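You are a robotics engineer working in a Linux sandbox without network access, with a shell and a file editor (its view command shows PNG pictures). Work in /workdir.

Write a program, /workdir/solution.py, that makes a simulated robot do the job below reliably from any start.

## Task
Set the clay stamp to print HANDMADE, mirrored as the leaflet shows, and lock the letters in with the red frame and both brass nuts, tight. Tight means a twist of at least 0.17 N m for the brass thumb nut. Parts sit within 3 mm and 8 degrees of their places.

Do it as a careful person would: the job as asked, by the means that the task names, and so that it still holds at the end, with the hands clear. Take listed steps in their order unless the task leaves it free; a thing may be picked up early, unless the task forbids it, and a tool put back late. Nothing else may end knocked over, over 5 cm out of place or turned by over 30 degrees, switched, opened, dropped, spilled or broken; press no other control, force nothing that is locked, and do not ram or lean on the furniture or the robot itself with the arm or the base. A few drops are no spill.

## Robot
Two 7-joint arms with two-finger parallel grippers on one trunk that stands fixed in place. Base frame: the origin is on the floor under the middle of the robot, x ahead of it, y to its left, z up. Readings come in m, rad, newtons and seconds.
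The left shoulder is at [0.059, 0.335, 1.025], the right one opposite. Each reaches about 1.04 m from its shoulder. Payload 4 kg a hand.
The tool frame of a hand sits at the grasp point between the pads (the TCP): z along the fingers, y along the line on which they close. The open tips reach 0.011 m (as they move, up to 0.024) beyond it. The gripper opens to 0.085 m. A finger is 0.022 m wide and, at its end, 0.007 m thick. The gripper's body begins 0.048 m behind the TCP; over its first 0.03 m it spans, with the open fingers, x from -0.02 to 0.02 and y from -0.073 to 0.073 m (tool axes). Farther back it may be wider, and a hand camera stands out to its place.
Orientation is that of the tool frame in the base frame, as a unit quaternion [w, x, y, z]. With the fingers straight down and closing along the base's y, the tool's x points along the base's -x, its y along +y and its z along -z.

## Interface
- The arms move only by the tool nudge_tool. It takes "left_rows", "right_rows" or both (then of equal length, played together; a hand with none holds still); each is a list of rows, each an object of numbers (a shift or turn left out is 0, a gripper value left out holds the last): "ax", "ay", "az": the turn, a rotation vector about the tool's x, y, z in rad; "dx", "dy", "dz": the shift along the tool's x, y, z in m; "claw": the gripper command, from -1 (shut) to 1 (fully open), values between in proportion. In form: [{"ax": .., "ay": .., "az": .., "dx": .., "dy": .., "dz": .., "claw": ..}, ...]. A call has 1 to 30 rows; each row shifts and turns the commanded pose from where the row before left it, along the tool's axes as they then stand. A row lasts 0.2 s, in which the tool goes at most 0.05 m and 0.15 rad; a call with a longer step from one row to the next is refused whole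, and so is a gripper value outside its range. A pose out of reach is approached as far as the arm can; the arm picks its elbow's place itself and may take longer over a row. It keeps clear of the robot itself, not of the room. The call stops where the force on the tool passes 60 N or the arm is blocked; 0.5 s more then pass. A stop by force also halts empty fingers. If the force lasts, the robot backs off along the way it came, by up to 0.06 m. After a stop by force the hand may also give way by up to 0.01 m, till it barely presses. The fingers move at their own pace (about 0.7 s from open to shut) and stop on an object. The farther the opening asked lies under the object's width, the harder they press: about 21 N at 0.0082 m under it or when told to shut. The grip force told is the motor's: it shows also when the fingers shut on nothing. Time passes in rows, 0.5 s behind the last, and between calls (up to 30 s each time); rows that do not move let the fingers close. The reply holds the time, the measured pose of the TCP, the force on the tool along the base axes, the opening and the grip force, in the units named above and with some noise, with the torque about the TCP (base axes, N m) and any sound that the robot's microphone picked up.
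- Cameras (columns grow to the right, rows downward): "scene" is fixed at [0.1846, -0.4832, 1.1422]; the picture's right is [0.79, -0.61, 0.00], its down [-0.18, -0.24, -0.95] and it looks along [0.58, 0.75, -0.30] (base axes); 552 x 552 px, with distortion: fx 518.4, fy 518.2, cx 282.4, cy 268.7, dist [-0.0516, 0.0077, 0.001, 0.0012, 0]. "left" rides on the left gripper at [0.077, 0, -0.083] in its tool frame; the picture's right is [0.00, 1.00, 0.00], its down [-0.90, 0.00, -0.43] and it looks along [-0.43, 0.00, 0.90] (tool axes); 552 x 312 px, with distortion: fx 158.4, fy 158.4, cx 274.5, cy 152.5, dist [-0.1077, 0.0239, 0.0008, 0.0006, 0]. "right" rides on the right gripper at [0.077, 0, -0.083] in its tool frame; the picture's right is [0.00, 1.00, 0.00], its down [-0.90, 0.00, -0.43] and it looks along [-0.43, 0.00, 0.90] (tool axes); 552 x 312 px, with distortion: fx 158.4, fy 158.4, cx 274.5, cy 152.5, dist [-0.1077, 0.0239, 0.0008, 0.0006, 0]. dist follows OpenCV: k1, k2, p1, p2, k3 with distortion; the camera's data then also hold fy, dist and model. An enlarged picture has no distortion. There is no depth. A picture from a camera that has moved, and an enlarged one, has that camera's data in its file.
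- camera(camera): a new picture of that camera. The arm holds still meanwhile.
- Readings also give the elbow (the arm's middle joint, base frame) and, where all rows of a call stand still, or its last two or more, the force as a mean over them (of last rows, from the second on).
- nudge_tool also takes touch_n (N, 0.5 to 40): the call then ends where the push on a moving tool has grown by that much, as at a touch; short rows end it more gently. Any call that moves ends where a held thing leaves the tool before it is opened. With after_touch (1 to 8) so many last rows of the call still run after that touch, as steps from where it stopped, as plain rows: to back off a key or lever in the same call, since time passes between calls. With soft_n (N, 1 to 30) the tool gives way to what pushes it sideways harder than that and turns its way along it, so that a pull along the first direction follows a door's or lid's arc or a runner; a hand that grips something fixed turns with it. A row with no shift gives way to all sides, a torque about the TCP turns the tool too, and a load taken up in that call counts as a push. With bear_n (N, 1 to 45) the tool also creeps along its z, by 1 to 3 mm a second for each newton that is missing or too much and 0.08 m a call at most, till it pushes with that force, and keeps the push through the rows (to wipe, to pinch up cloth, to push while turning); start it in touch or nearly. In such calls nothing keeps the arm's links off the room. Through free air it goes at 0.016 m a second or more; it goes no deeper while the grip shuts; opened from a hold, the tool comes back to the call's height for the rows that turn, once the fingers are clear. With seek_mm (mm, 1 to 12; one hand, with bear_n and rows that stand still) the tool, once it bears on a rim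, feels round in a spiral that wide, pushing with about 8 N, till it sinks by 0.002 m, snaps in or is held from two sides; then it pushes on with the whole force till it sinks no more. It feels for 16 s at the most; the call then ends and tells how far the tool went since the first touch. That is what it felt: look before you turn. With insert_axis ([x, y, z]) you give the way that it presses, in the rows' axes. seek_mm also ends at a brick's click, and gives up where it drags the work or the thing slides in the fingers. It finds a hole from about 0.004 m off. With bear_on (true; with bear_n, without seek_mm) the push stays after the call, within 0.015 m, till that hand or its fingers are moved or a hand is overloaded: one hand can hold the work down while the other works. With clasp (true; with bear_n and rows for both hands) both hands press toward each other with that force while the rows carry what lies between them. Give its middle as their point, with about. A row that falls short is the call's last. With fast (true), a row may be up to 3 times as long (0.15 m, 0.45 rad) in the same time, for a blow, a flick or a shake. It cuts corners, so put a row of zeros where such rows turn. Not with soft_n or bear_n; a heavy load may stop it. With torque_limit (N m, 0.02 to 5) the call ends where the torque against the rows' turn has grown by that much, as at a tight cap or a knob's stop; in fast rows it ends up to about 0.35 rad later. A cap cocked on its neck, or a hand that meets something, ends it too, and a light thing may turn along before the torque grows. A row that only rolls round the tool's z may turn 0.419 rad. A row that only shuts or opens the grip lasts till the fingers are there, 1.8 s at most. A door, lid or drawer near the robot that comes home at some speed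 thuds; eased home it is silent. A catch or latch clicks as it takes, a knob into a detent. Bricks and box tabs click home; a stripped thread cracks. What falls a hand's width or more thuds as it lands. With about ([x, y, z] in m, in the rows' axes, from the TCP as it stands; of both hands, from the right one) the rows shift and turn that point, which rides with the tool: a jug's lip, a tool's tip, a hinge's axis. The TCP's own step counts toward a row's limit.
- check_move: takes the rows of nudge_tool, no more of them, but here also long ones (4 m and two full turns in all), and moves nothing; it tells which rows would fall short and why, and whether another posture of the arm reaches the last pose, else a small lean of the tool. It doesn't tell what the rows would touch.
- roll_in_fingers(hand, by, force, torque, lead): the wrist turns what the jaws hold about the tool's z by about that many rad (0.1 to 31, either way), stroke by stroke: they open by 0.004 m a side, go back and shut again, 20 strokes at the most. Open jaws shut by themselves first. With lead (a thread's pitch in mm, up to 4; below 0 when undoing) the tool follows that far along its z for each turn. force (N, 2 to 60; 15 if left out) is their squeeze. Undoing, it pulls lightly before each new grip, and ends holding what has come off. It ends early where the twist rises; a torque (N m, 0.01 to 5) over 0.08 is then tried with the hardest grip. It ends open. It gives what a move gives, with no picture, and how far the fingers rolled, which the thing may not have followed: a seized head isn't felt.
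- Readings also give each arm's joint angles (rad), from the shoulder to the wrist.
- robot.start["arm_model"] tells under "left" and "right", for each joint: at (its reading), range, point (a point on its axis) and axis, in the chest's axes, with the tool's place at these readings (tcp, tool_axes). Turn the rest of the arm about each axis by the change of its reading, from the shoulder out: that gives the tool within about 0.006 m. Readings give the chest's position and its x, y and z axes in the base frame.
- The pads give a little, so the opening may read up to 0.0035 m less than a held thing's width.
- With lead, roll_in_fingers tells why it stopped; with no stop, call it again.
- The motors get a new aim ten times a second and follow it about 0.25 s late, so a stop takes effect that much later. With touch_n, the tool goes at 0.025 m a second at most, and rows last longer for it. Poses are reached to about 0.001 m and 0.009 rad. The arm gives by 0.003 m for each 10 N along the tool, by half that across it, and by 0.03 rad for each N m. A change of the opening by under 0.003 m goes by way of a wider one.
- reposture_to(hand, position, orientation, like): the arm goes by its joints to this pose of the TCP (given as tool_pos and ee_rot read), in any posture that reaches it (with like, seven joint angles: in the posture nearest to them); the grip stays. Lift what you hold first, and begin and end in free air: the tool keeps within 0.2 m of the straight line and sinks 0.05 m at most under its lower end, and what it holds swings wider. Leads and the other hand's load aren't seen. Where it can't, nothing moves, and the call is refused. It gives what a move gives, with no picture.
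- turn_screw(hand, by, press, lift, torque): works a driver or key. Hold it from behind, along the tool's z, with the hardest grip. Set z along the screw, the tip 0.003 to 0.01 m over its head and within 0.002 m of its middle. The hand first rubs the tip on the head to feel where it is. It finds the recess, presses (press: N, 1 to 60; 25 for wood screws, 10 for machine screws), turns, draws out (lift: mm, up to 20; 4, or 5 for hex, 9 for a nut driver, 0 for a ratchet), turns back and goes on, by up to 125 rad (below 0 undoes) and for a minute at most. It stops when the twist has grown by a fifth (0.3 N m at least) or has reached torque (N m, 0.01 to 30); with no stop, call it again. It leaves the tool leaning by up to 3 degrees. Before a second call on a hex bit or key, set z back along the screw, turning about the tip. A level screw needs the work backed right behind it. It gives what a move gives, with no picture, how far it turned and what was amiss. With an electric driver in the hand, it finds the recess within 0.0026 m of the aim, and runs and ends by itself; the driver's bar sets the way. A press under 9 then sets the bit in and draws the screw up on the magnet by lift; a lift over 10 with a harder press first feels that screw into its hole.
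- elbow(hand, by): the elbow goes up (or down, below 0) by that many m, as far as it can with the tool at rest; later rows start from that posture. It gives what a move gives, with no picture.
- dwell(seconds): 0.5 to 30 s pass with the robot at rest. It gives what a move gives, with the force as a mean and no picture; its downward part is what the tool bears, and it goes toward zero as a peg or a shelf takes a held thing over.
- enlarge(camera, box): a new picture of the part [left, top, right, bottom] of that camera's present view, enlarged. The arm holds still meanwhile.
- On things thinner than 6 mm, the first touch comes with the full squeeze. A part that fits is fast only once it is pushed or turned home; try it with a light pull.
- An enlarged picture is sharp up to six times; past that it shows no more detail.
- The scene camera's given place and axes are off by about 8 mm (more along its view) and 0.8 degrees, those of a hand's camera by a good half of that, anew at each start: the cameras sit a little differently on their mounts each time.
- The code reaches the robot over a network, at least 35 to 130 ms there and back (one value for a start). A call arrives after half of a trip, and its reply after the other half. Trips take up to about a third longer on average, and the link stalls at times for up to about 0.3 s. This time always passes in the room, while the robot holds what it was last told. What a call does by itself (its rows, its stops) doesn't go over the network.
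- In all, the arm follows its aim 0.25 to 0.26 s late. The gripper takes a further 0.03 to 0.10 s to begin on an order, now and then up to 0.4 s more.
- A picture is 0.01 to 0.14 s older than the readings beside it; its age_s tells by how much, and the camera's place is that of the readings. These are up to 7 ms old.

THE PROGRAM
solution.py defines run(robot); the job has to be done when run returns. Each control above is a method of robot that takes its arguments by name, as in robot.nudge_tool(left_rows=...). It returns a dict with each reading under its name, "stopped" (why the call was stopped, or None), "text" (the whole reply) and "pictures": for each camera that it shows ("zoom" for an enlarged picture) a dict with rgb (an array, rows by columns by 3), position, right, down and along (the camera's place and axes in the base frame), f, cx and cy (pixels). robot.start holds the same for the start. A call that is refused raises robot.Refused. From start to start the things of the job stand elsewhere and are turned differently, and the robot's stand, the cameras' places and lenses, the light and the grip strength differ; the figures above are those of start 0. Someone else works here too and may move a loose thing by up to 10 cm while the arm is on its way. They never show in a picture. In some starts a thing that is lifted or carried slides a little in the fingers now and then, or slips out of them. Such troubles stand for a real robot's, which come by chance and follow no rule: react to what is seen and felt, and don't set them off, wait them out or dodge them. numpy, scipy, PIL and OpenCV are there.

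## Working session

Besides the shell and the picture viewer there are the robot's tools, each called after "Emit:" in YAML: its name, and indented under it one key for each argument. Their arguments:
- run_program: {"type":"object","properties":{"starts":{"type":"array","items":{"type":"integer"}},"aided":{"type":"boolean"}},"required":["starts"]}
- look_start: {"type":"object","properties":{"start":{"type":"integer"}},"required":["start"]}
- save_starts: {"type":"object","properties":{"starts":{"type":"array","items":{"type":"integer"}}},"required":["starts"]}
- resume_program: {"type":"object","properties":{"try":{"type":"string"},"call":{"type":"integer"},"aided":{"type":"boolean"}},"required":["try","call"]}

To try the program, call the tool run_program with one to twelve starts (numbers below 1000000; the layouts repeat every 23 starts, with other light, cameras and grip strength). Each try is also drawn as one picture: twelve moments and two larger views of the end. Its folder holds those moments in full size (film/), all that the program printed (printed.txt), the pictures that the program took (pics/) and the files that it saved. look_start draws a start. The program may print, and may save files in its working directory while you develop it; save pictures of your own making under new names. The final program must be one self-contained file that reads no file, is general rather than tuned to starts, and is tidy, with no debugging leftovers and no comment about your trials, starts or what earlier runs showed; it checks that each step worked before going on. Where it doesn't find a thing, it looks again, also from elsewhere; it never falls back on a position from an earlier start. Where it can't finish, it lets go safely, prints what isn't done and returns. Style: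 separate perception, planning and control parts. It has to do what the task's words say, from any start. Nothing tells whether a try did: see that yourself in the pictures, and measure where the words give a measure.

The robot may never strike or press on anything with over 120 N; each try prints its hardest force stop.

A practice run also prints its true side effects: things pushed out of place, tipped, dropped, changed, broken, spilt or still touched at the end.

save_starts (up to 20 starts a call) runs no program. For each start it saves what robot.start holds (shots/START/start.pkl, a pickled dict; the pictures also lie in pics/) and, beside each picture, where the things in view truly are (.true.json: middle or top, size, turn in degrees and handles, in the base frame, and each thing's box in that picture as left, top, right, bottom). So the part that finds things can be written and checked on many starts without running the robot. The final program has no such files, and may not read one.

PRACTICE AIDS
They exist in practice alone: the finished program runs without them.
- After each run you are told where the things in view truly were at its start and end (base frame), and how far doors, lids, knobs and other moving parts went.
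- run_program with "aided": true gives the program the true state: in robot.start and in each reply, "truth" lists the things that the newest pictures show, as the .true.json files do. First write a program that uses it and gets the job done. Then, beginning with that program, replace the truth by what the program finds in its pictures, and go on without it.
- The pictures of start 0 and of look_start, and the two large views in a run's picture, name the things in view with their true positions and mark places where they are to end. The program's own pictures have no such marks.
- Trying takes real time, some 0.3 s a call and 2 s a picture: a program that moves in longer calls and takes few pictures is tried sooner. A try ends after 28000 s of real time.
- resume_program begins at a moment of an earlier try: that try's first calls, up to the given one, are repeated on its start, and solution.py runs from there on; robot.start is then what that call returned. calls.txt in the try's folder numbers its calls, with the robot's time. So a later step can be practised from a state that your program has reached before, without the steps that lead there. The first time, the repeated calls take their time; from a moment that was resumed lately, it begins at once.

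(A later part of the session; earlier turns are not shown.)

```bash
cd /workdir && cat src/b_perception.py
```

```text
# ---------------------------------------------------------------- perception: models

class Outline(namedtuple("Outline", "points normals wall channel face", defaults=[0])):
    """Points on a part's top edge, their outward normals, how far a wall of the same colour
    hangs below them, and the colour channel in which the part stands out.

    With a face of 1 or -1 it can be seen only from the part's top or bottom."""

    def seen_from(self, eye, p):
        """Points, normals and tangents where the eye sees the part end: at the foot of walls that face it."""
        points, normals = apply(p, self.points), self.normals @ p[:3, :3].T
        if self.face:
            shown = self.face * unit(eye - points) @ p[:3, 2] > 0.35
            points, normals = points[shown], normals[shown]
        facing = ((eye - points) * normals).sum(1) > 0
        return points - np.outer(facing * self.wall, p[:3, 2]), normals, np.cross(p[:3, 2], normals)


class Solid(namedtuple("Solid", "pieces covers marks channel spine attitudes grips")):
    """A part that may lie any way up: the corners of its convex pieces and of those in another
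    colour, outlines on its faces, its colour channel, points along the stretch of its axis where it
    is gripped, the turns from upright at which to look for it, and its grips."""

    @property
    def middle(self):
        return self.spine.mean(0)

    def seen_from(self, eye, p):
        """Points, normals and tangents of its contour."""
        rims = []
        for piece in self.pieces + self.covers:
            rays = apply(p, piece) - eye
            rays = rays[cv2.convexHull(np.float32(rays[:, :2] / rays[:, 2:]), returnPoints=False).ravel()]
            sides = np.roll(rays, -1, axis=0) - rays
            rims.append((rays, sides, unit(np.cross(rays, sides))))
        found = []
        for rays, sides, normals in rims[:len(self.pieces)]:
            counts = np.round(np.linalg.norm(sides, axis=1) / (1.5 * MM)).astype(int)
            side = np.repeat(np.arange(len(rays)), counts)
            along = (np.arange(len(side)) - (np.cumsum(counts) - counts)[side] + 0.5) / counts[side]
            points = rays[side] + along[:, None] * sides[side]
            free = np.all([((points + 0.7 * MM * normals[side]) @ rim[2].T > 0).any(1) for rim in rims], axis=0)
            found.append((eye + points[free], normals[side][free], unit(sides[side][free])))
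        return tuple(map(np.concatenate, zip(*found)))

    def lowest(self, p):
        return apply(p, np.concatenate(self.pieces + self.covers))[:, 2].min()

    def resting(self, attitude):
        """Its pose when it lies on a floor at the origin."""
        p = pose(rotation=attitude) @ pose(-self.middle)
        return raised(p, -self.lowest(p))

    def model_from_above(self, p):
        seen = [(*part.seen_from(0.2 * UP, p)[:2], part.channel) for part in [self, *self.marks]]
        return [Outline(points, unit(normals * [1, 1, 0]), 0, channel) for points, normals, channel in seen if len(points)]


# A grip closes along the y of its pose, on that width; the pads stay higher on the part than "above".
Grip = namedtuple("Grip", "pose width above", defaults=[-np.inf])
Box = namedtuple("Box", "pose half")
Block = namedtuple("Block", "letter pose")


def rectangle(middle, size, height, wall, channel, hole=False, spacing=2 * MM):
    points, normals = [], []
    for axis in (0, 1):
        length = size[1 - axis] - 2 * spacing
        for along in np.linspace(-length / 2, length / 2, int(length / spacing) + 1):
            for side in (-1, 1):
                normal = side * np.eye(3)[axis]
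                points.append(np.r_[middle, height] + normal * size[axis] / 2 + along * np.eye(3)[1 - axis])
                normals.append(-normal if hole else normal)
    return Outline(np.array(points), np.array(normals), wall, channel)


def circle(middle, radius, height, wall, channel, hole=False, count=32):
    angles = np.linspace(0, 2 * np.pi, count, endpoint=False)
    normals = np.c_[np.cos(angles), np.sin(angles), np.zeros(count)]
    return Outline(np.r_[middle, height] + radius * normals, -normals if hole else normals, wall, channel)


def strokes(letter):
    mirrored = [(np.array(line, float) - 0.5) * GLYPH_SIZE * [-1, 1] for line in FONT[letter]]
    return [(a, b) for line in mirrored for a, b in zip(line, line[1:])]


def distance_to_strokes(letter, points):
    distances = []
    for a, b in strokes(letter):
        along = np.clip((points - a) @ (b - a) / ((b - a) @ (b - a)), 0, 1)
        distances.append(np.linalg.norm(points - a - along[..., None] * (b - a), axis=-1))
    return np.min(distances, axis=0)


@lru_cache(None)
def glyph_model(letter):
    spine, normals = [], []
    for a, b in strokes(letter):
        length = np.linalg.norm(b - a)
        along = (b - a) / length
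        across = np.array([along[1], -along[0]])
        for t in np.linspace(0, 1, int(length / MM) + 1):
            spine += [a + t * (b - a)] * 2
            normals += [across, -across]
        spine += [a, b]
        normals += [-along, along]
    spine, normals = np.array(spine), np.array(normals)
    clear = distance_to_strokes(letter, spine + normals * (STROKE_RADIUS + 1.2 * MM)) > STROKE_RADIUS + 1.1 * MM
    edge, flat = (spine + normals * STROKE_RADIUS)[clear], np.zeros(clear.sum())
    return [Outline(np.c_[edge, flat + BLOCK_HEIGHT], np.c_[normals[clear], flat], GLYPH_RELIEF, "dark")]


def pocket_pose(index):
    """Where a block stands in the holder; the first one is on the right."""
    along = ((len(WORD) - 1) / 2 - index) * POCKET_PITCH
    return pose([along, 0, HOLDER_SIZE[2] - POCKET_SIZE[2]])


def pockets_model(indices):
    return [rectangle(pocket_pose(i)[:2, 3], POCKET_SIZE, HOLDER_SIZE[2], 0, "light", hole=True) for i in indices]


def moved_model(model, p):
    return [o._replace(points=apply(p, o.points), normals=o.normals @ p[:3, :3].T) for o in model]


def holder_model(filled, indices=range(len(WORD))):
    """The holder's pockets, of which so many hold their letter."""
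    letters = [o for i in indices if i < filled for o in moved_model(glyph_model(WORD[i]), pocket_pose(i))]
    return letters + pockets_model([i for i in indices if i >= filled])


def holder_sides_model():
    return [rectangle([0, 0], HOLDER_SIZE, HOLDER_SIZE[2], 0, "light")]


def frame_model():
    top = FRAME_SIZE[2]
    holes = [circle([side * STUD_OFFSET, 0], FRAME_HOLE_RADIUS, top, top, "red", True, 12) for side in (-1, 1)]
    return [rectangle([0, 0], FRAME_SIZE, top, top, "red", spacing=3 * MM),
            rectangle([0, 0], WINDOW_SIZE, top, top, "red", hole=True, spacing=3 * MM)] + holes


def nut_model():
    return [circle([0, 0], NUT_RADIUS - 0.4 * MM, NUT_HEIGHT, NUT_HEIGHT, "yellow", count=48),
            circle([0, 0], STUD_RADIUS, NUT_HEIGHT, 0, "yellow", hole=True, count=24)]


def tray_model():
    return [rectangle([0, 0], TRAY_SIZE, TRAY_SIZE[2] - 2 * MM, TRAY_SIZE[2] - 2 * MM, "yellow", spacing=8 * MM)]


def prism(corners, bottom, top):
    return np.array([(x, y, z) for x, y in corners for z in (bottom, top)])


@lru_cache(None)
def block_solid():
    corners, top = np.array([(-1, -1), (-1, 1), (1, 1), (1, -1)]) / 2, BLOCK_HEIGHT - GLYPH_RELIEF
    pieces = [prism(corners * [BLOCK_WIDTH, FOOT_DEPTH], 0, FOOT_HEIGHT), prism(corners * [BLOCK_WIDTH, BODY_DEPTH], 0, top)]
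    glyph = prism(corners * (GLYPH_SIZE + 2 * STROKE_RADIUS), top, BLOCK_HEIGHT)
    attitudes = [turn(y=tilt * DEG) @ turn(z=spin) for tilt in [90, *range(0, 181, 20)] for spin in (0, np.pi / 2)]
    spine, grips = np.linspace(11 * MM * UP, 27 * MM * UP, 9), []
    for way in (-np.pi / 2, np.pi / 2):
        grips += [Grip(level_pose(spine.mean(0), way + np.pi / 2), BODY_DEPTH, FOOT_HEIGHT + MM),
                  Grip(level_pose(spine.mean(0), way), BLOCK_WIDTH),
                  Grip(pose(BLOCK_HEIGHT / 2 * UP, turn(x=way)), BLOCK_HEIGHT)]
    return Solid(pieces, [glyph], [], "pale", spine, attitudes, grips)


@lru_cache(None)
def nut_solid():
    corners = circle([0, 0], 1, 0, 0, None, count=24).points[:, :2]
    pieces = [prism(corners * COLLAR_RADIUS, 0, NUT_HEIGHT), prism(corners * (NUT_RADIUS - 0.3 * MM), COLLAR_HEIGHT, NUT_HEIGHT)]
    marks = [circle([0, 0], STUD_RADIUS, height, 0, "yellow", hole=True, count=24)._replace(face=face)
             for height, face in ((NUT_HEIGHT, 1), (0, -1))]
    attitudes = [turn(y=tilt * DEG) for tilt in (0, 90, 180, 25, 45, 65, 115, 135, 155)]
    spine = np.linspace(COLLAR_HEIGHT * UP, NUT_HEIGHT * UP, 9)
    grips = [Grip(level_pose(spine.mean(0), spin * DEG), 2 * NUT_RADIUS) for spin in range(0, 360, 15)]
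    return Solid(pieces, [], marks, "yellow", spine, attitudes, grips)


def block_box(p):
    return Box(p @ pose([0, 0, BLOCK_HEIGHT / 2]), np.array([BLOCK_WIDTH, FOOT_DEPTH, BLOCK_HEIGHT]) / 2 + 0.3 * MM)


def gripper_boxes(tip, opening):
    boxes = [Box(tip @ pose([0, 0, -0.095]), np.array([0.04, 0.075, 0.02]))]
    for side in (-1, 1):
        boxes.append(Box(tip @ pose([0, side * (opening / 2 + 0.005), -0.024]), np.array([0.0115, 0.0048, 0.0245])))
        boxes.append(Box(tip @ pose([0, side * (opening / 2 + 0.022), -0.056]), np.array([0.018, 0.021, 0.03])))
    return boxes


def hidden(eye, points, boxes):
    """Which points have one of the boxes between them and the eye."""
    result = np.zeros(points.shape[:-1], bool)
    for box in boxes:
        into = inverse(box.pose)
        start = apply(into, eye)
        rays = apply(into, points) - start + 1e-12
        a, b = (-box.half - start) / rays, (box.half - start) / rays
        enter, leave = np.minimum(a, b).max(-1), np.maximum(a, b).min(-1)
        result |= (enter < leave) & (enter < 1) & (leave > 0)
    return result


# ---------------------------------------------------------------- perception: pictures

def told_pose(picture):
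    axes = np.column_stack([picture["right"], picture["down"], picture["along"]])
    return pose(picture["position"], Rotation.from_matrix(axes).as_matrix())


class View:
    """An enlarged picture with the pose of the camera that took it."""

    def __init__(self, picture, blockers, mount_error, white):
        self.told = told_pose(picture)
        self.camera = self.told @ mount_error
        self.f, self.centre = picture["f"], np.array([picture["cx"], picture["cy"]])
        self.blockers = blockers
        r, g, b = np.moveaxis(picture["rgb"].astype(np.float32) / white.astype(np.float32), 2, 0)
        light = np.log((r + g) / 2 + 0.15)
        self.channels = {"bright": r, "pale": np.log(b + 0.15), "light": light, "dark": -light,
                         "red": r - 1.6 * g + 0.6 * b, "yellow": (r + g) / 2 - b,
                         "brass": 1.5 * (g - b) / (r + 0.1) * (r > g),
                         "cream": g * np.clip(1 - np.abs((r - b) / (r + b + 0.1) - 0.045) / 0.06, 0, 1)}
        self.size = np.array(light.shape[::-1])

    @property
    def eye(self):
        return place_of(self.camera)

    def project(self, points, camera=None):
        local = apply(inverse(self.camera if camera is None else camera), points)
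        return self.f * local[..., :2] / np.maximum(local[..., 2:], 1e-6) + self.centre

    def sees(self, points, blockers=()):
        pixels = self.project(points)
        inside = ((pixels > 2) & (pixels < self.size - 3)).all(-1)
        return inside & ~hidden(self.eye, points, list(self.blockers) + list(blockers))

    def pixels_per_metre(self, point):
        return self.f / max(apply(inverse(self.camera), point)[2], 1e-3)

    def sample(self, channel, pixels, blur=0.0):
        image = self.channels[channel]
        if blur > 0.3:
            image = cv2.GaussianBlur(image, (0, 0), blur)
        return cv2.remap(image, pixels.astype(np.float32), None, cv2.INTER_LINEAR, borderMode=cv2.BORDER_REPLICATE)

    def flatten(self, channel, plane, half, cell):
        """The picture redrawn on a plane, rows along its y; and which cells are in sight."""
        x, y = (np.arange(-n, n + 1) * cell for n in np.ceil(np.asarray(half) / cell))
        points = apply(plane, np.stack(np.broadcast_arrays(x[None], y[:, None], 0.0), -1))
        blur = 0.4 * cell * self.pixels_per_metre(place_of(plane))
        coarse = self.sees(points[::3, ::3])
        seen = np.repeat(np.repeat(coarse, 3, 0), 3, 1)[:len(y), :len(x)]
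        return self.sample(channel, self.project(points), blur), seen


def white_of(picture):
    """The colour of the table, which fills most of a wide view."""
    pixels = picture["rgb"].reshape(-1, 3).astype(float)
    pale = pixels[pixels.min(1) > 0.55 * pixels.max(1)]
    return np.median(pale[pale.sum(1) > np.percentile(pale.sum(1), 30)], axis=0)


def spot(view, model, guess, span, cell, yaws=(0.0,), count=1):
    """The poses in the plane of the guess at which the model's edges best match the picture."""
    extent = max(np.linalg.norm(o.points[:, :2], axis=1).max() for o in model)
    margin = int(np.ceil(extent / cell)) + 2
    steps = np.ceil(np.broadcast_to(span, 2) / cell)
    layers = {}
    for outline in model:
        layers.setdefault((outline.channel, round(outline.points[0, 2], 4)), []).append(outline)
    slopes = {}
    for channel, height in layers:
        image, seen = view.flatten(channel, guess @ pose([0, 0, height]), (steps + margin - 0.5) * cell, cell)
        falling = -np.dstack([ndimage.gaussian_filter(image, 0.8, order=order) for order in ((0, 1), (1, 0))])
        strength = np.hypot(np.linalg.norm(falling, axis=2), 0.03)
        slopes[channel, height] = (falling * (seen / strength)[..., None]).astype(np.float32)
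    eye, total = apply(inverse(guess), view.eye), sum(len(o.points) for o in model)
    best, best_yaw = -np.inf, 0.0
    for yaw in yaws:
        score = 0
        for key, outlines in layers.items():
            template = np.zeros((2 * margin + 1, 2 * margin + 1, 2), np.float32)
            for outline in outlines:
                points, normals, _ = outline.seen_from(eye, level_pose([0, 0, 0], yaw))
                flat = eye[:2] + (points[:, :2] - eye[:2]) * (eye[2] - key[1]) / (eye[2] - points[:, 2:])
                columns, rows = np.clip(np.round(flat / cell).astype(int) + margin, 0, 2 * margin).T
                np.add.at(template, (rows, columns), normals[:, :2] / total)
            score = score + cv2.matchTemplate(slopes[key], template, cv2.TM_CCORR)
        best_yaw, best = np.where(score > best, yaw, best_yaw), np.maximum(score, best)
    peaks = np.argwhere(best == ndimage.maximum_filter(best, int(0.01 / cell) | 1))
    peaks = sorted(peaks, key=lambda rc: -best[tuple(rc)])[:count]
    return [(float(best[r, c]), guess @ level_pose([*((np.array([c, r]) - steps) * cell), 0], best_yaw[r, c]))
            for r, c in peaks]


def patches(view, channel, plane, half):
    """The middles of the patches of a colour that are as large as a block or a nut, the clearest first."""
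    cell, found = 1.5 * MM, []
    image, seen = view.flatten(channel, plane, half, cell)
    image = cv2.morphologyEx(image * seen, cv2.MORPH_OPEN, cv2.getStructuringElement(cv2.MORPH_ELLIPSE, (5, 5)))
    for threshold in (0.9, 0.8, 0.7):
        _, _, stats, middles = cv2.connectedComponentsWithStats(np.uint8(image > threshold))
        for (_, _, columns, rows, area), middle in zip(stats[1:], middles[1:]):
            place = apply(plane, [*(middle - (np.array(image.shape[::-1]) - 1) / 2) * cell, 0])
            compact = area * cell ** 2 > (13 * MM) ** 2 and max(columns, rows) * cell < 0.05
            if compact and all(flat_distance(place, other) > 15 * MM for other in found):
                found.append(place)
    return found


Edges = namedtuple("Edges", "slopes gaps strong pixel")


def edges_near(view, outline, p, radius, blockers):
    """For each point of the outline in sight, the gap to the nearest edge in the picture
    and how that gap changes as the part moves."""
    points, normals, tangents = outline.seen_from(view.eye, p)
    seen = view.sees(points + normals * 0.7 * MM, blockers) & view.sees(points - normals * 0.3 * MM, blockers)
    if not seen.any():
        return None
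    points, normals = points[seen], normals[seen]
    pixels, tiny = view.project(points), 1e-5
    scale = view.pixels_per_metre(points.mean(0))
    along = unit(view.project(points + tangents[seen] * tiny) - pixels)
    out = along[:, ::-1] * [1, -1]
    out *= np.sign(((view.project(points + normals * tiny) - pixels) * out).sum(1))[:, None]

    reach = max(radius * scale, 1.5)
    offsets = np.linspace(-1.5 * reach, 1.5 * reach, 61)
    spacing, blur = offsets[1] - offsets[0], max(0.7, reach / 8)
    lines = pixels[:, None] + offsets[None, :, None] * out[:, None]
    profile = sum(view.sample(outline.channel, lines + side * along[:, None]) for side in (-1, 0, 1)) / 3
    fall = -ndimage.gaussian_filter1d(profile, blur / spacing, axis=1, order=1, mode="nearest") / spacing
    peak = np.clip((fall * np.exp(-0.5 * (offsets / reach) ** 2)).argmax(1), 2, len(offsets) - 3)
    rows = np.arange(len(peak))
    peak = np.clip(peak + np.argmax([fall[rows, peak + k] for k in (-1, 0, 1)], axis=0) - 1, 1, len(offsets) - 2)
    a, b, c = (fall[rows, peak + k] for k in (-1, 0, 1))
    gaps = offsets[peak] + spacing * np.clip(0.5 * (a - c) / np.minimum(a - 2 * b + c, -1e-9), -1, 1)

    local = apply(inverse(p), points)
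    slopes = [((view.project(apply(p @ small_motion(twist), local)) - pixels) * out).sum(1) / tiny
              for twist in np.eye(6) * tiny]
    return Edges(np.array(slopes).T / scale, gaps / scale, b * blur * 2.5 > 0.04, np.full(len(gaps), 1 / scale))


Fit = namedtuple("Fit", "pose agreement count")

# How far a fit may leave its guess: shifts along x, y, z and turns about them.
UNTURNED = np.array([0.02, 0.02, 0, 0, 0, 0])
LYING_FLAT = np.array([0.02, 0.02, 0, 0, 0, 0.3])
AT_ANY_HEIGHT = np.array([0.02, 0.02, 0.02, 0, 0, 0.3])
FLOATING = np.array([0.02, 0.02, 0.02, 0, 0, 0])
ANYHOW = np.array([0.02, 0.02, 0.02, 0.3, 0.3, 0.3])


def refine(views, model, guess, freedom, radius, blockers=()):
    """Moves the model until its edges lie on those in the pictures."""
    p, free, travelled = guess, freedom > 0, np.zeros(6)
    for reach in np.maximum(radius * np.array([1, 1, 0.7, 0.5, 0.35, 0.25, 0.25]), 0.4 * MM):
        found = [edges_near(view, outline, p, reach, blockers) for view in views for outline in model]
        found = [edges for edges in found if edges is not None]
        if not found:
            return Fit(p, 0.0, 0)
        slopes, gaps, strong, pixel = map(np.concatenate, zip(*found))
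        slopes, step, prior = slopes[:, free], np.zeros(free.sum()), 1 / freedom[free] ** 2
        noise = np.maximum(0.5 * pixel, 0.12 * MM)
        for tolerance in (reach, reach / 2, reach / 4):
            weights = strong / (1 + ((gaps - slopes @ step) / np.maximum(tolerance, noise)) ** 2) / noise ** 2
            normal = slopes.T @ (slopes * weights[:, None]) + np.diag(prior)
            step = np.linalg.solve(normal, slopes.T @ (weights * gaps) - prior * travelled[free])
        twist = np.zeros(6)
        twist[free] = step
        p, travelled = p @ small_motion(twist), travelled + twist
    agreeing = strong & (np.abs(gaps - slopes @ step) < np.maximum(0.8 * pixel, 0.35 * MM))
    return Fit(p, float(agreeing.mean()), int(agreeing.sum()))


def fit_solid(solid, views, place):
    """The fit of a part that lies on a floor near the place; the first view is from straight above."""
    def merit(fit):
        return fit.count * (2 - 1 / max(fit.agreement, 0.01)) if fit.count else -np.inf

    model, guesses = [solid, *solid.marks], []
    for attitude in solid.attitudes:
        rest = solid.resting(attitude)
        for yaws in np.arange(0, 360, 10).reshape(2, -1) * DEG:
            (score, p), = spot(views[0], solid.model_from_above(rest), pose(place), 12 * MM, 0.8 * MM, yaws)
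            guesses.append((score, p @ rest))
    guesses.sort(key=lambda guess: -guess[0])
    fits = [refine(views, model, raised(p, height), ANYHOW, 3 * MM) for _, p in guesses[:20] for height in (0, 6 * MM)]
    return max((refine(views, model, fit.pose, ANYHOW, 1.5 * MM) for fit in sorted(fits, key=merit)[-5:]), key=merit)


def fit_nut(views, place):
    """Like fit_solid. The contour hardly tells which face is up, but the top is plain and the collar is not."""
    solid = nut_solid()
    fit = fit_solid(solid, views, place)
    face = max(apply(fit.pose, [0 * UP, NUT_HEIGHT * UP]), key=lambda point: point[2])
    rings = np.array([face + circle([0, 0], radius, 0, 0, None).points for radius in np.arange(6, 9.1, 0.25) * MM])
    plain = np.median(np.ptp(views[0].sample("light", views[0].project(rings), blur=0.8), axis=0)) < 0.055
    if abs(fit.pose[2, 2]) > 0.4 and plain != (fit.pose[2, 2] > 0):
        over = pose(solid.middle, turn(y=np.pi)) @ pose(-solid.middle)
        fit = refine(views, [solid, *solid.marks], fit.pose @ over, ANYHOW, 2 * MM)
    return fit


GLYPH_CELL, GLYPH_CELLS = 0.6 * MM, 19


@lru_cache(None)
def glyph_templates():
    """Each letter at each turn, drawn about its centre of area, and the block's face as a mask."""
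    steps = np.arange(-GLYPH_CELLS, GLYPH_CELLS + 1) * GLYPH_CELL
    grid = np.stack(np.meshgrid(steps, steps), -1).reshape(-1, 2)
    labels, images, masks = [], [], []
    for letter in FONT:
        middle = grid[distance_to_strokes(letter, grid) < STROKE_RADIUS].mean(0)
        for yaw in np.arange(-180, 180, 6) * DEG:
            points = grid @ turn(z=yaw)[:2, :2] + middle
            mask = (np.abs(points) < [BLOCK_WIDTH / 2 - 0.4 * MM, BODY_DEPTH / 2 - 0.4 * MM]).all(1)
            image = np.clip((STROKE_RADIUS + 0.2 * MM - distance_to_strokes(letter, points)) / (1.4 * MM) + 0.5, 0, 1)
            image = (image - image[mask].mean()) * mask
            labels.append((letter, yaw, middle))
            images.append(image / np.linalg.norm(image))
            masks.append(mask)
    return labels, np.array(images), np.array(masks, float)


def dark_on_pale(view, letter, p):
    """How much paler the block's face is than the letter's strokes."""
    points, normals, _ = glyph_model(letter)[0].seen_from(view.eye, p)
    face = view.sample("pale", view.project(points + normals * 0.9 * MM)[None])
    ink = view.sample("pale", view.project(points - normals * STROKE_RADIUS)[None])
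    return np.median(face) - np.median(ink)


def read_glyph(view, shadings, pixel, position, floor):
    """The block that best explains the patch of ink about a pixel, if one does."""
    labels, templates, masks = glyph_templates()
    shifts = np.array([(x, y) for x in range(-2, 3) for y in range(-2, 3)]) * 1.1
    patches = np.array([cv2.getRectSubPix(image, (2 * GLYPH_CELLS + 1,) * 2, tuple(pixel + shift)).ravel()
                        for image in shadings for shift in shifts]).T
    spread = masks @ patches ** 2 - (masks @ patches) ** 2 / masks.sum(1, keepdims=True)
    scores = templates @ patches / np.sqrt(np.maximum(spread, 1e-6))
    candidates = {}
    for index in np.argsort(-scores.max(1))[:40]:
        letter, yaw, middle = labels[index]
        if letter in candidates or scores[index].max() < max(0.74, scores.max() - 0.06):
            continue
        place = position + shifts[scores[index].argmax() % len(shifts)] * GLYPH_CELL - turn(z=yaw)[:2, :2] @ middle
        fit = refine([view], glyph_model(letter), level_pose([*place, floor], yaw), LYING_FLAT, 1.3 * MM)
        sound = fit.count > 0.6 * len(glyph_model(letter)[0].points) and dark_on_pale(view, letter, fit.pose) > 0.25
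        candidates[letter] = (sound * (scores[index].max() + 0.3 * fit.agreement), Block(letter, fit.pose))
    merit, block = max(candidates.values(), key=lambda c: c[0], default=(0, None))
    return block if merit > 0 else None


def read_blocks(view, middle, half, floor):
    """The upright blocks in a stretch of the picture, taken to stand at the floor's height."""
    plane = pose([middle[0], middle[1], floor + BLOCK_HEIGHT - GLYPH_RELIEF / 2])
    bright, seen = view.flatten("bright", plane, half, GLYPH_CELL)
    if not seen.any():
        return []
    ink = np.clip(1 - bright / np.percentile(bright[seen], 60), 0, 1).astype(np.float32)
    shadings = (ink, -np.log(np.clip(1 - ink, 0.1, 0.6)))
    blocks = []
    for threshold in (0.35, 0.45, 0.55, 0.65):
        patches, _ = ndimage.label((ink > threshold) & seen, np.ones((3, 3)))
        for index, area in enumerate(ndimage.find_objects(patches), 1):
            size = np.array(patches[area].shape) * GLYPH_CELL
            if size.min() < 9 * MM or size.max() > 25 * MM:
                continue
            pixel = np.argwhere(patches[area] == index).mean(0)[::-1] + [area[1].start, area[0].start]
            position = middle[:2] + (pixel - (np.array(ink.shape[::-1]) - 1) / 2) * GLYPH_CELL
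            if all(flat_distance(place_of(block.pose), position) > 10 * MM for block in blocks):
                blocks += filter(None, [read_glyph(view, shadings, pixel, position, floor)])
    return blocks


def calibrate_mount(views, middle, floor, mount_error):
    """The camera's error on its mount and the height of the floor under some blocks, from many
    views of them; also the scatter that is left and the number of views that counted."""
    twist = np.r_[place_of(mount_error), rotation_vector(mount_error[:3, :3])]
    for _ in range(2):
        letters, places, sightings = [], [], []
        for view in views:
            view.camera = view.told @ small_motion(twist)
            for block in read_blocks(view, middle, (0.16, 0.16), floor):
                top = apply(block.pose, [0, 0, BLOCK_HEIGHT])
                same = [i for i, place in enumerate(places) if letters[i] == block.letter and flat_distance(place, top) < 0.025]
                if not same:
                    letters.append(block.letter)
                    places.append(top[:2])
                sightings.append((view, same[0] if same else len(places) - 1, view.project(top), view.pixels_per_metre(top)))
        if len(sightings) < len(places) + 8:
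            return mount_error, floor, np.inf, 0
        start = np.r_[twist, floor + BLOCK_HEIGHT, np.ravel(places)]

        def misses(x):
            error, tops = small_motion(x[:6]), np.c_[x[7:].reshape(-1, 2), np.full(len(places), x[6])]
            seen = [(view.project(tops[i], view.told @ error) - pixel) / scale for view, i, pixel, scale in sightings]
            return np.r_[np.ravel(seen) / MM, x[:6] * 5, x[6:] - start[6:]]

        rough = least_squares(misses, start, loss="soft_l1", f_scale=0.3, x_scale=MM)
        solved = least_squares(misses, rough.x, loss="cauchy", f_scale=0.3, x_scale=MM)
        twist, floor = solved.x[:6], solved.x[6] - BLOCK_HEIGHT
    scatter = np.median(np.abs(solved.fun[:2 * len(sightings)])) * MM
    return small_motion(twist), floor, scatter, len({id(sighting[0]) for sighting in sightings})
```

```bash
cd /workdir && cat src/e_looking.py
```

```text
# ---------------------------------------------------------------- perception: looking for things

class Lookout:
    """Moves the camera about to find and measure the things, and keeps the scene up to date."""

    PLACES = [(0.60, 0.10), (0.76, 0.10), (0.60, -0.08), (0.76, -0.08), (0.60, 0.24), (0.76, 0.24)]
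    WORK_AREA = np.array([[0.47, -0.28], [0.95, 0.40]])
    HALF_TURN = np.arange(-180, 0, 2) * DEG

    def __init__(self, hand, camera, scene, planner):
        self.hand, self.camera, self.scene, self.planner = hand, camera, scene, planner

    def go_over(self, point, height, postures=(), **options):
        """Puts the camera straight above the point, in the first posture that reaches."""
        away = self.planner.bearing(point)
        postures = [*postures, Posture(away, CAMERA_TILT), Posture(away, 40 * DEG)]
        tip = self.planner.viewpoint(point, height, self.camera.mount, postures)
        travel(self.hand, tip, self.scene.table + TRAVEL_HEIGHT, rest=2, **options)

    def wide_view(self, place, azimuth=0.0, height=0.29):
        middle = np.r_[place, self.scene.table]
        ahead = turn(z=azimuth) @ [1, 0, 0]
        self.go_over(middle - 0.02 * ahead, height, [Posture(azimuth, CAMERA_TILT)])
        return self.camera.snap([middle - 0.12 * ahead, middle + 0.18 * ahead])

    def wide_views(self, near):
        """Views of the table, nearest to a point first, then once more from other sides."""
        places = sorted(self.PLACES, key=lambda place: flat_distance(place, near))
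        for azimuth, height in ((0.0, 0.29), (-40 * DEG, 0.24)):
            for place in places:
                yield self.wide_view(place, azimuth, height)

    def field(self, view, height, extent):
        """The middle, at a height over the table, and the half size of the work area that a wide view covers."""
        low, high = np.maximum(self.WORK_AREA[0], view.eye[:2] - extent), np.minimum(self.WORK_AREA[1], view.eye[:2] + extent)
        return pose([*(low + high) / 2, self.scene.table + height]), (high - low) / 2

    def sight(self, view, model, height, cell, yaws, least, count=1):
        """The poses in a wide view at which the model fits well."""
        found = spot(view, model, *self.field(view, height, 0.28), cell, yaws, count)
        return [refine([view], model, p, LYING_FLAT, 2 * MM).pose for score, p in found if score > least]

    def sight_patches(self, view, channel):
        return patches(view, channel, *self.field(view, 0.015, 0.24))

    def views_round(self, place):
        """Close views of a place, from straight above and from two sides; and the point on the floor there."""
        views, axes = [], turn(z=self.planner.bearing(place))
        place = np.r_[place[:2], self.scene.floor_at(place)]
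        for offset in ([0, 0, 0], [-0.09, 0, 0], [-0.02, 0.1 if place[1] < 0.1 else -0.1, 0]):
            self.go_over(place + axes @ offset, 0.195, opening=FULL_OPENING)
            views.append(self.camera.snap(place + 0.01 * UP, 0.035))
        return views, place

    def search(self, name, near, find):
        for view in self.wide_views(near):
            found = find(view)
            if found:
                return found
        raise Trouble(f"the {name} is nowhere to be seen")

    def sight_tray(self, view):
        return self.sight(view, tray_model(), 0, 2 * MM, self.HALF_TURN, 0.6)

    def sight_holder(self, view):
        return self.sight(view, holder_model(self.scene.filled), 0, MM, self.HALF_TURN, 0.5)

    def sight_frame(self, view):
        for height in (REST_HEIGHT, 0, 2 * REST_HEIGHT):
            if found := self.sight(view, frame_model(), height, 1.5 * MM, self.HALF_TURN, 0.6):
                return found
        return []

    def sight_nuts(self, view):
        return [nut for nut in self.sight(view, nut_model(), 0, MM, [0.0], 0.55, count=2) if self.is_loose(place_of(nut))]

    def is_loose(self, place):
        return all(flat_distance(place, place_of(self.scene.nut_seat(side))) > 0.02 for side in self.scene.nuts_on)

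    def sight_blocks(self, view, thorough=True):
        """Notes the loose blocks in a view; in a thorough one, those that don't show are no longer there."""
        scene = self.scene
        level = scene.table + TRAY_FLOOR
        found = []
        for block in read_blocks(view, view.eye, (0.26, 0.26), level):
            top = apply(block.pose, [0, 0, BLOCK_HEIGHT])
            floor = scene.floor_at(top)
            place = top + (top - view.eye) * (floor - level) / (top - view.eye)[2]
            if all(flat_distance(place, place_of(p)) > 10 * MM for p in scene.set_blocks()):
                found.append(Block(block.letter, level_pose([*place[:2], floor], yaw_of(block.pose))))
        corners = [[x, y, BLOCK_HEIGHT] for x in (-0.012, 0.012) for y in (-0.012, 0.012)]
        scene.blocks = [block for block in scene.blocks if not (thorough and view.sees(apply(block.pose, corners)).all())]
        for block in found:
            scene.note_block(block)
        return found

    def calibrate(self):
        """Finds the camera's error on its mount and the table's height from the letters on the tray."""
        scene, camera = self.scene, self.camera
        middle = apply(scene.tray, [0, 0, TRAY_FLOOR + BLOCK_HEIGHT])
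        views = []
        for along, azimuth, lean, distance in CALIBRATION_VIEWS:
            point = middle + along * scene.tray[:3, 0]
            posture = Posture(azimuth * DEG, lean * DEG)
            eye = posture.at([0, 0, 0]) @ camera.mount
            tip = posture.at(point - distance * eye[:3, 2] - place_of(eye))
            if self.planner.reaches(tip, rise=0):
                travel(self.hand, tip, scene.table + TRAVEL_HEIGHT, rest=2, opening=FULL_OPENING)
                views.append(camera.snap(point, 0.36 * distance))
        error, floor, scatter, used = calibrate_mount(views, middle, scene.table + TRAY_FLOOR, camera.mount_error)
        if used < 5 or scatter > 0.4 * MM:
            raise Trouble("the camera could not be calibrated")
        camera.mount_error, scene.table = error, floor - TRAY_FLOOR

    def survey(self):
        """Finds the tray, calibrates over it, and then finds the rest."""
        scene = self.scene
        scene.tray, = self.search("tray", self.PLACES[0], self.sight_tray)
        self.calibrate()
        self.survey_tray()
        scene.holder, = self.search("holder", self.PLACES[1], self.survey_parts)

    def look_along(self, part):
        """Notes the blocks on and about each half of the tray or the holder, with the fingers out of the way."""
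        for side in (-1, 1):
            self.go_over(apply(part, [side * 0.07, 0, 0]) - [0.035, 0, 0], 0.25, [Posture(0, CAMERA_TILT)], opening=FULL_OPENING)
            self.sight_blocks(self.camera.snap(apply(part, [side * 0.07, 0, BLOCK_HEIGHT]), 0.07))

    def survey_tray(self):
        self.scene.tray, = self.search("tray", place_of(self.scene.tray), self.sight_tray)
        self.look_along(self.scene.tray)

    def survey_parts(self, view):
        self.scene.nuts = self.sight_nuts(view) or self.scene.nuts
        self.scene.frame, = self.sight_frame(view) or [self.scene.frame]
        return self.sight_holder(view)

    def survey_blocks(self):
        """Looks over the holder, the tray and the table between them for loose blocks."""
        self.scene.holder, = self.search("holder", place_of(self.scene.holder), self.sight_holder)
        self.look_along(self.scene.holder)
        self.survey_tray()

    def inspect_block(self, block, postures=()):
        """The block as seen from straight above, or None if it is not there."""
        top = apply(block.pose, [0, 0, BLOCK_HEIGHT])
        self.go_over(top, 0.155, postures, opening=0.05)
        view = self.camera.snap(top, 0.04)
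        self.scene.forget_block(block)
        for seen in self.sight_blocks(view):
            if seen.letter == block.letter and flat_distance(place_of(seen.pose), top) < 8 * MM:
                return Block(seen.letter, refine([view], glyph_model(seen.letter), seen.pose, LYING_FLAT, MM).pose)
        return None

    def find_block(self, letter):
        """A loose block with the letter, freshly measured."""
        scene = self.scene

        def wanted(view=None):
            if view is not None:
                self.sight_blocks(view, thorough=False)
            return [block for block in scene.blocks if block.letter == letter]

        near = place_of(scene.tray)
        for attempt in range(4):
            block = min(wanted() or self.search(f"letter {letter}", near, wanted), key=lambda b: b.pose[1, 3])
            near = place_of(block.pose)
            facing = Posture.of(Posture(yaw_of(self.readable(block).pose)).at(near))._replace(lean=CAMERA_TILT)
            seen = self.inspect_block(block, [] if attempt % 2 else [facing])
            if seen:
                return self.readable(seen)
        raise Trouble(f"the letter {letter} could not be made out")

    def find_fallen_block(self, near):
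        """The pose of a block that has fallen over, if one is lacking and can be found."""
        scene, tried = self.scene, []
        for view in self.wide_views(near) if scene.lacks_blocks() else ():
            self.sight_blocks(view, thorough=False)
            if not scene.lacks_blocks():
                break
            known = tried + [place_of(p) for p in [block.pose for block in scene.blocks] + scene.set_blocks()]
            places = [p for p in self.sight_patches(view, "cream") if all(flat_distance(p, k) > 16 * MM for k in known)]
            for place in places[:2]:
                fit = fit_solid(block_solid(), *self.views_round(place))
                print("  fallen", place, place_of(fit.pose), round(tilt_of(fit.pose) / DEG), round(fit.agreement, 2), fit.count)  # DEV
                if fit.agreement > 0.6 and fit.count > 180:
                    return fit.pose
                tried.append(place)
        return None

    def readable(self, block):
        """A letter that reads the same upside down is taken the way that needs less turning."""
        if block.letter in SAME_UPSIDE_DOWN and abs(wrap(yaw_of(block.pose) - yaw_of(self.scene.holder))) > np.pi / 2:
            return Block(block.letter, block.pose @ level_pose([0, 0, 0], np.pi))
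        return block

    def measure_holder(self, view, index, blockers):
        """Corrects the holder's pose by the neighbours of a pocket; tells whether they were found."""
        scene = self.scene
        into = inverse(pocket_pose(index))
        neighbours = [i for i in range(len(WORD)) if 0 < abs(i - index) <= 2]
        model = moved_model(holder_model(scene.filled, neighbours), into)
        (_, rough), = spot(view, model, scene.pocket(index), 6 * MM, 0.5 * MM, np.arange(-3, 3.1) * DEG)
        fit = refine([view], model, rough, LYING_FLAT, 1.2 * MM, blockers)
        print("  holder", (1e3 * place_of(inverse(scene.pocket(index)) @ fit.pose))[:2].round(1), round(fit.agreement, 2), fit.count)  # DEV
        if fit.agreement > 0.55 and fit.count > 20:
            scene.holder = fit.pose @ into
        return fit.agreement > 0.55 and fit.count > 20

    def measure_pocket(self, view, index, blockers):
        """Corrects the holder's pose by its first empty pocket; tells whether that was found."""
        scene = self.scene
        blockers = [*blockers, *map(block_box, scene.set_blocks())]
        model = moved_model(holder_model(index, range(max(index - 1, 0), index + 1)), inverse(pocket_pose(index)))
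        (score, rough), = spot(view, model, scene.pocket(index), 6 * MM, 0.5 * MM, np.arange(-3, 3.1) * DEG)
        fit = refine([view], model[-1:], rough, LYING_FLAT, MM, blockers)
        before = refine([view], model[-1:], fit.pose @ pose([POCKET_PITCH, 0, 0]), UNTURNED, MM, blockers)
        print("  pocket", (1e3 * place_of(inverse(scene.pocket(index)) @ fit.pose))[:2].round(1), round(score, 2), round(fit.agreement, 2), fit.count, round(before.agreement, 2))  # DEV
        if score < 0.45 or fit.agreement < 0.7 or fit.count < 22 or (index == 0 and before.agreement > 0.7):
            return False
        scene.holder = fit.pose @ inverse(pocket_pose(index))
        return True

    def letter_sits(self, index):
        """Whether the right letter stands squarely in the pocket."""
        scene, model = self.scene, glyph_model(WORD[index])
        top = apply(scene.pocket(index), [0, 0, BLOCK_HEIGHT])
        self.go_over(top, 0.155, [Posture(yaw_of(scene.holder), CAMERA_TILT)], opening=0.05)
        view = self.camera.snap(top, 0.036)
        if not self.measure_holder(view, index, [block_box(scene.pocket(index))]):
            return False
        (_, rough), = spot(view, model, scene.pocket(index), 4 * MM, 0.4 * MM)
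        fit = refine([view], model, rough, LYING_FLAT, MM)
        off = inverse(scene.pocket(index)) @ fit.pose
        print("  sits", (1e3 * place_of(off))[:2].round(2), round(yaw_of(off) / DEG, 1), round(fit.agreement, 2))  # DEV
        return fit.agreement > 0.7 and np.abs(place_of(off)).max() < 2 * MM and abs(yaw_of(off)) < 6 * DEG

    def measure_row(self):
        """Measures the holder along its whole length once the letters are in; tells whether it was found."""
        scene, views = self.scene, []
        for along in (0.05, -0.05):
            point = apply(scene.holder, [along, 0, HOLDER_SIZE[2]])
            self.go_over(point, 0.18, [Posture(yaw_of(scene.holder), lean) for lean in (CAMERA_TILT, 35 * DEG)], opening=FULL_OPENING)
            views.append(self.camera.snap(point, 0.06))
        letters = holder_model(len(WORD))
        (score, rough), = spot(views[0], letters, scene.holder, 6 * MM, 0.5 * MM, np.arange(-2, 2.1, 0.5) * DEG)
        row = refine(views, letters, rough, LYING_FLAT, 1.2 * MM)
        sides = refine(views, holder_sides_model(), row.pose, LYING_FLAT, MM)
        print("  row", round(score, 2), round(row.agreement, 2), round(sides.agreement, 2), sides.count, (1e3 * place_of(inverse(row.pose) @ sides.pose)).round(2), round(1e3 * yaw_of(inverse(row.pose) @ sides.pose), 1))  # DEV
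        if row.agreement > 0.5:
            scene.holder = sides.pose if sides.agreement > 0.6 else row.pose
        return row.agreement > 0.5

    def find_row(self):
        for _ in range(3):
            if self.measure_row():
                return
            self.scene.holder, = self.search("holder", place_of(self.scene.holder), self.sight_holder)
        raise Trouble("the row of letters could not be made out")

    def inspect_frame(self, guess):
        """The frame as measured from two places, or None if it is not near the guess."""
        views = []
        for along in (-0.04, 0.04):
            self.go_over(apply(guess, [along, 0, 0]), 0.2, [Posture(0, CAMERA_TILT)], opening=FULL_OPENING)
            views.append(self.camera.snap(slab_points(guess, FRAME_SIZE), 0.012))
        fit = Fit(guess, 0.0, 0)
        for height, tilt in product(np.array([0, 8, -8, 16, -16, 24]) * MM, np.array([0, 25, -25]) * DEG):
            if fit.agreement < 0.93:
                start = raised(guess, height) @ pose(rotation=turn(x=tilt))
                (_, rough), = spot(views[0], frame_model(), start, 20 * MM, MM, np.arange(-5, 5.1) * DEG)
                for freedom, radius in ((AT_ANY_HEIGHT, 4 * MM), (ANYHOW, 4 * MM)):
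                    rough = refine(views, frame_model(), rough, freedom, radius).pose
                fit = max(fit, refine(views, frame_model(), rough, ANYHOW, 2 * MM), key=lambda f: f.count)
        print("  frame", place_of(fit.pose).round(4), (rotation_vector(fit.pose[:3, :3]) / DEG).round(2), round(tilt_of(fit.pose) / DEG, 2), round(fit.agreement, 2), fit.count)  # DEV
        return fit.pose if fit.agreement > 0.5 and fit.count > 150 else None

    def find_frame(self):
        """The frame's pose, freshly measured."""
        scene = self.scene
        for _ in range(3):
            if scene.frame is None:
                scene.frame, = self.search("frame", self.PLACES[1], self.sight_frame)
            scene.frame = self.inspect_frame(scene.frame)
            if scene.frame is not None:
                return scene.frame
        raise Trouble("the frame could not be made out")

    def frame_sits(self):
        """Whether the frame lies flat on the holder, round the letters."""
        scene, seat = self.scene, self.scene.frame_seat()
        scene.frame = self.inspect_frame(seat)
        if scene.frame is None or abs(scene.frame[2, 3] - seat[2, 3]) > 2 * MM or tilt_of(scene.frame) > DEG:
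            return False
        scene.frame = level_pose([*scene.frame[:2, 3], seat[2, 3]], yaw_of(scene.frame))
        return True

    def find_nut(self, near):
        """The pose of the loose nut nearest to a point, freshly measured; it may lie any way up."""
        scene, tried = self.scene, []
        for view in chain([None], self.wide_views(near)):
            if view is not None:
                scene.nuts = self.sight_nuts(view)
            places = sorted(map(place_of, scene.nuts), key=lambda place: flat_distance(place, near))
            for place in places + (self.sight_patches(view, "brass")[:2] if view is not None else []):
                if self.is_loose(place) and all(flat_distance(place, other) > 15 * MM for other in tried):
                    tried.append(place)
                    scene.nuts = [nut for nut in scene.nuts if flat_distance(place_of(nut), place) > 15 * MM]
                    if (nut := self.inspect_nut(place)) is not None:
                        return nut
        raise Trouble("the nut is nowhere to be seen")

    def inspect_nut(self, place):
        views, place = self.views_round(place)
        fit = fit_nut(views, place)
        print("  nut", place_of(fit.pose).round(4), round(tilt_of(fit.pose) / DEG), round(fit.agreement, 2), fit.count)  # DEV
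        if fit.agreement < 0.65 or fit.count < 120:
            return None
        if tilt_of(fit.pose) > 13 * DEG:
            return fit.pose
        place = apply(fit.pose, NUT_HEIGHT * UP) - NUT_HEIGHT * UP
        if abs(place[2] - self.scene.floor_at(place)) < 2.5 * MM:
            place[2] = self.scene.floor_at(place)
        return refine(views[:1], nut_model(), pose(place), UNTURNED, 1.5 * MM).pose

    def measure_frame_end(self, view, side, blockers):
        """Corrects the pose of the fitted frame, and so the holder's, about one of its ends."""
        scene, end = self.scene, pose([side * STUD_OFFSET, 0, 0])
        model = [o._replace(points=o.points[near], normals=o.normals[near])
                 for o in moved_model(frame_model(), inverse(end)) if (near := np.abs(o.points[:, 0]) < 0.06).any()]
        (score, rough), = spot(view, model, scene.frame @ end, 10 * MM, 0.6 * MM, np.arange(-10, 10.1, 2) * DEG)
        fit = refine([view], model, rough, LYING_FLAT, 1.5 * MM, [*blockers, *map(block_box, scene.set_blocks())])
        print("  end", (1e3 * place_of(inverse(scene.frame @ end) @ fit.pose)).round(1), round(yaw_of(fit.pose) / DEG, 2), round(score, 2), round(fit.agreement, 2), fit.count)  # DEV
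        if fit.agreement > 0.6 and fit.count > 30:
            scene.frame = fit.pose @ inverse(end)
            scene.holder = raised(scene.frame, -HOLDER_SIZE[2])
        return fit.agreement > 0.6 and fit.count > 30

    def find_stud(self, side, posture=None, hold=None):
        """Looks down on a stud of the framed holder and measures where it is; returns the view."""
        scene = self.scene
        for _ in range(3):
            stud = place_of(scene.nut_seat(side))
            if posture is None:
                self.go_over(stud, 0.18)
            else:
                self.go_over(stud + self.planner.step_back(posture, 0.18), 0.18, [posture])
            view = self.camera.snap(stud, 0.04)
            if self.measure_frame_end(view, side, [] if hold is None else [block_box(self.hand.tip @ hold)]):
                return view
            scene.holder, = self.search("holder", place_of(scene.holder), self.sight_holder)
            scene.frame = scene.frame_seat()
        raise Trouble("the stud could not be made out")

    def nut_on_stud(self, side):
        """The pose of the nut on a stud, or None if the stud is bare."""
        views = [self.find_stud(side)]
        seat = self.scene.nut_seat(side)
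        (score, rough), = spot(views[0], nut_model(), raised(seat, 3 * MM), 3 * MM, 0.5 * MM)
        print("  stud", round(score, 2))  # DEV
        if score < 0.4:
            return None
        back = turn(z=self.planner.bearing(place_of(seat))) @ [-0.06, 0, 0]
        self.go_over(place_of(seat) + back, 0.17)
        views.append(self.camera.snap(place_of(seat), 0.03))
        fit = refine(views, nut_model(), refine(views, nut_model(), rough, FLOATING, 3 * MM).pose, FLOATING, 1.5 * MM)
        print("  nut on stud", (1e3 * (place_of(fit.pose) - place_of(seat))).round(1), round(fit.agreement, 2))  # DEV
        return fit.pose

    def measure_held(self, model, hold, freedom):
        """The fit of a thing between the pads, with its pose given in the tip's frame."""
        points = np.concatenate([outline.points for outline in model])
        ahead = apply(hold, points)[:, 0] > -0.02
        view = self.camera.snap(apply(self.hand.tip @ hold, points[ahead]), 7 * MM)
        tip = self.camera.tip_at(view)
        (_, rough), = spot(view, model, tip @ hold, 6 * MM, 0.4 * MM, np.arange(-2, 2.1) * DEG if freedom[5] else [0.0])
        if freedom[2]:
            rough = refine([view], model, rough, freedom, 3 * MM).pose
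        fit = refine([view], model, rough, freedom, MM)
        return fit._replace(pose=inverse(tip) @ fit.pose)
```

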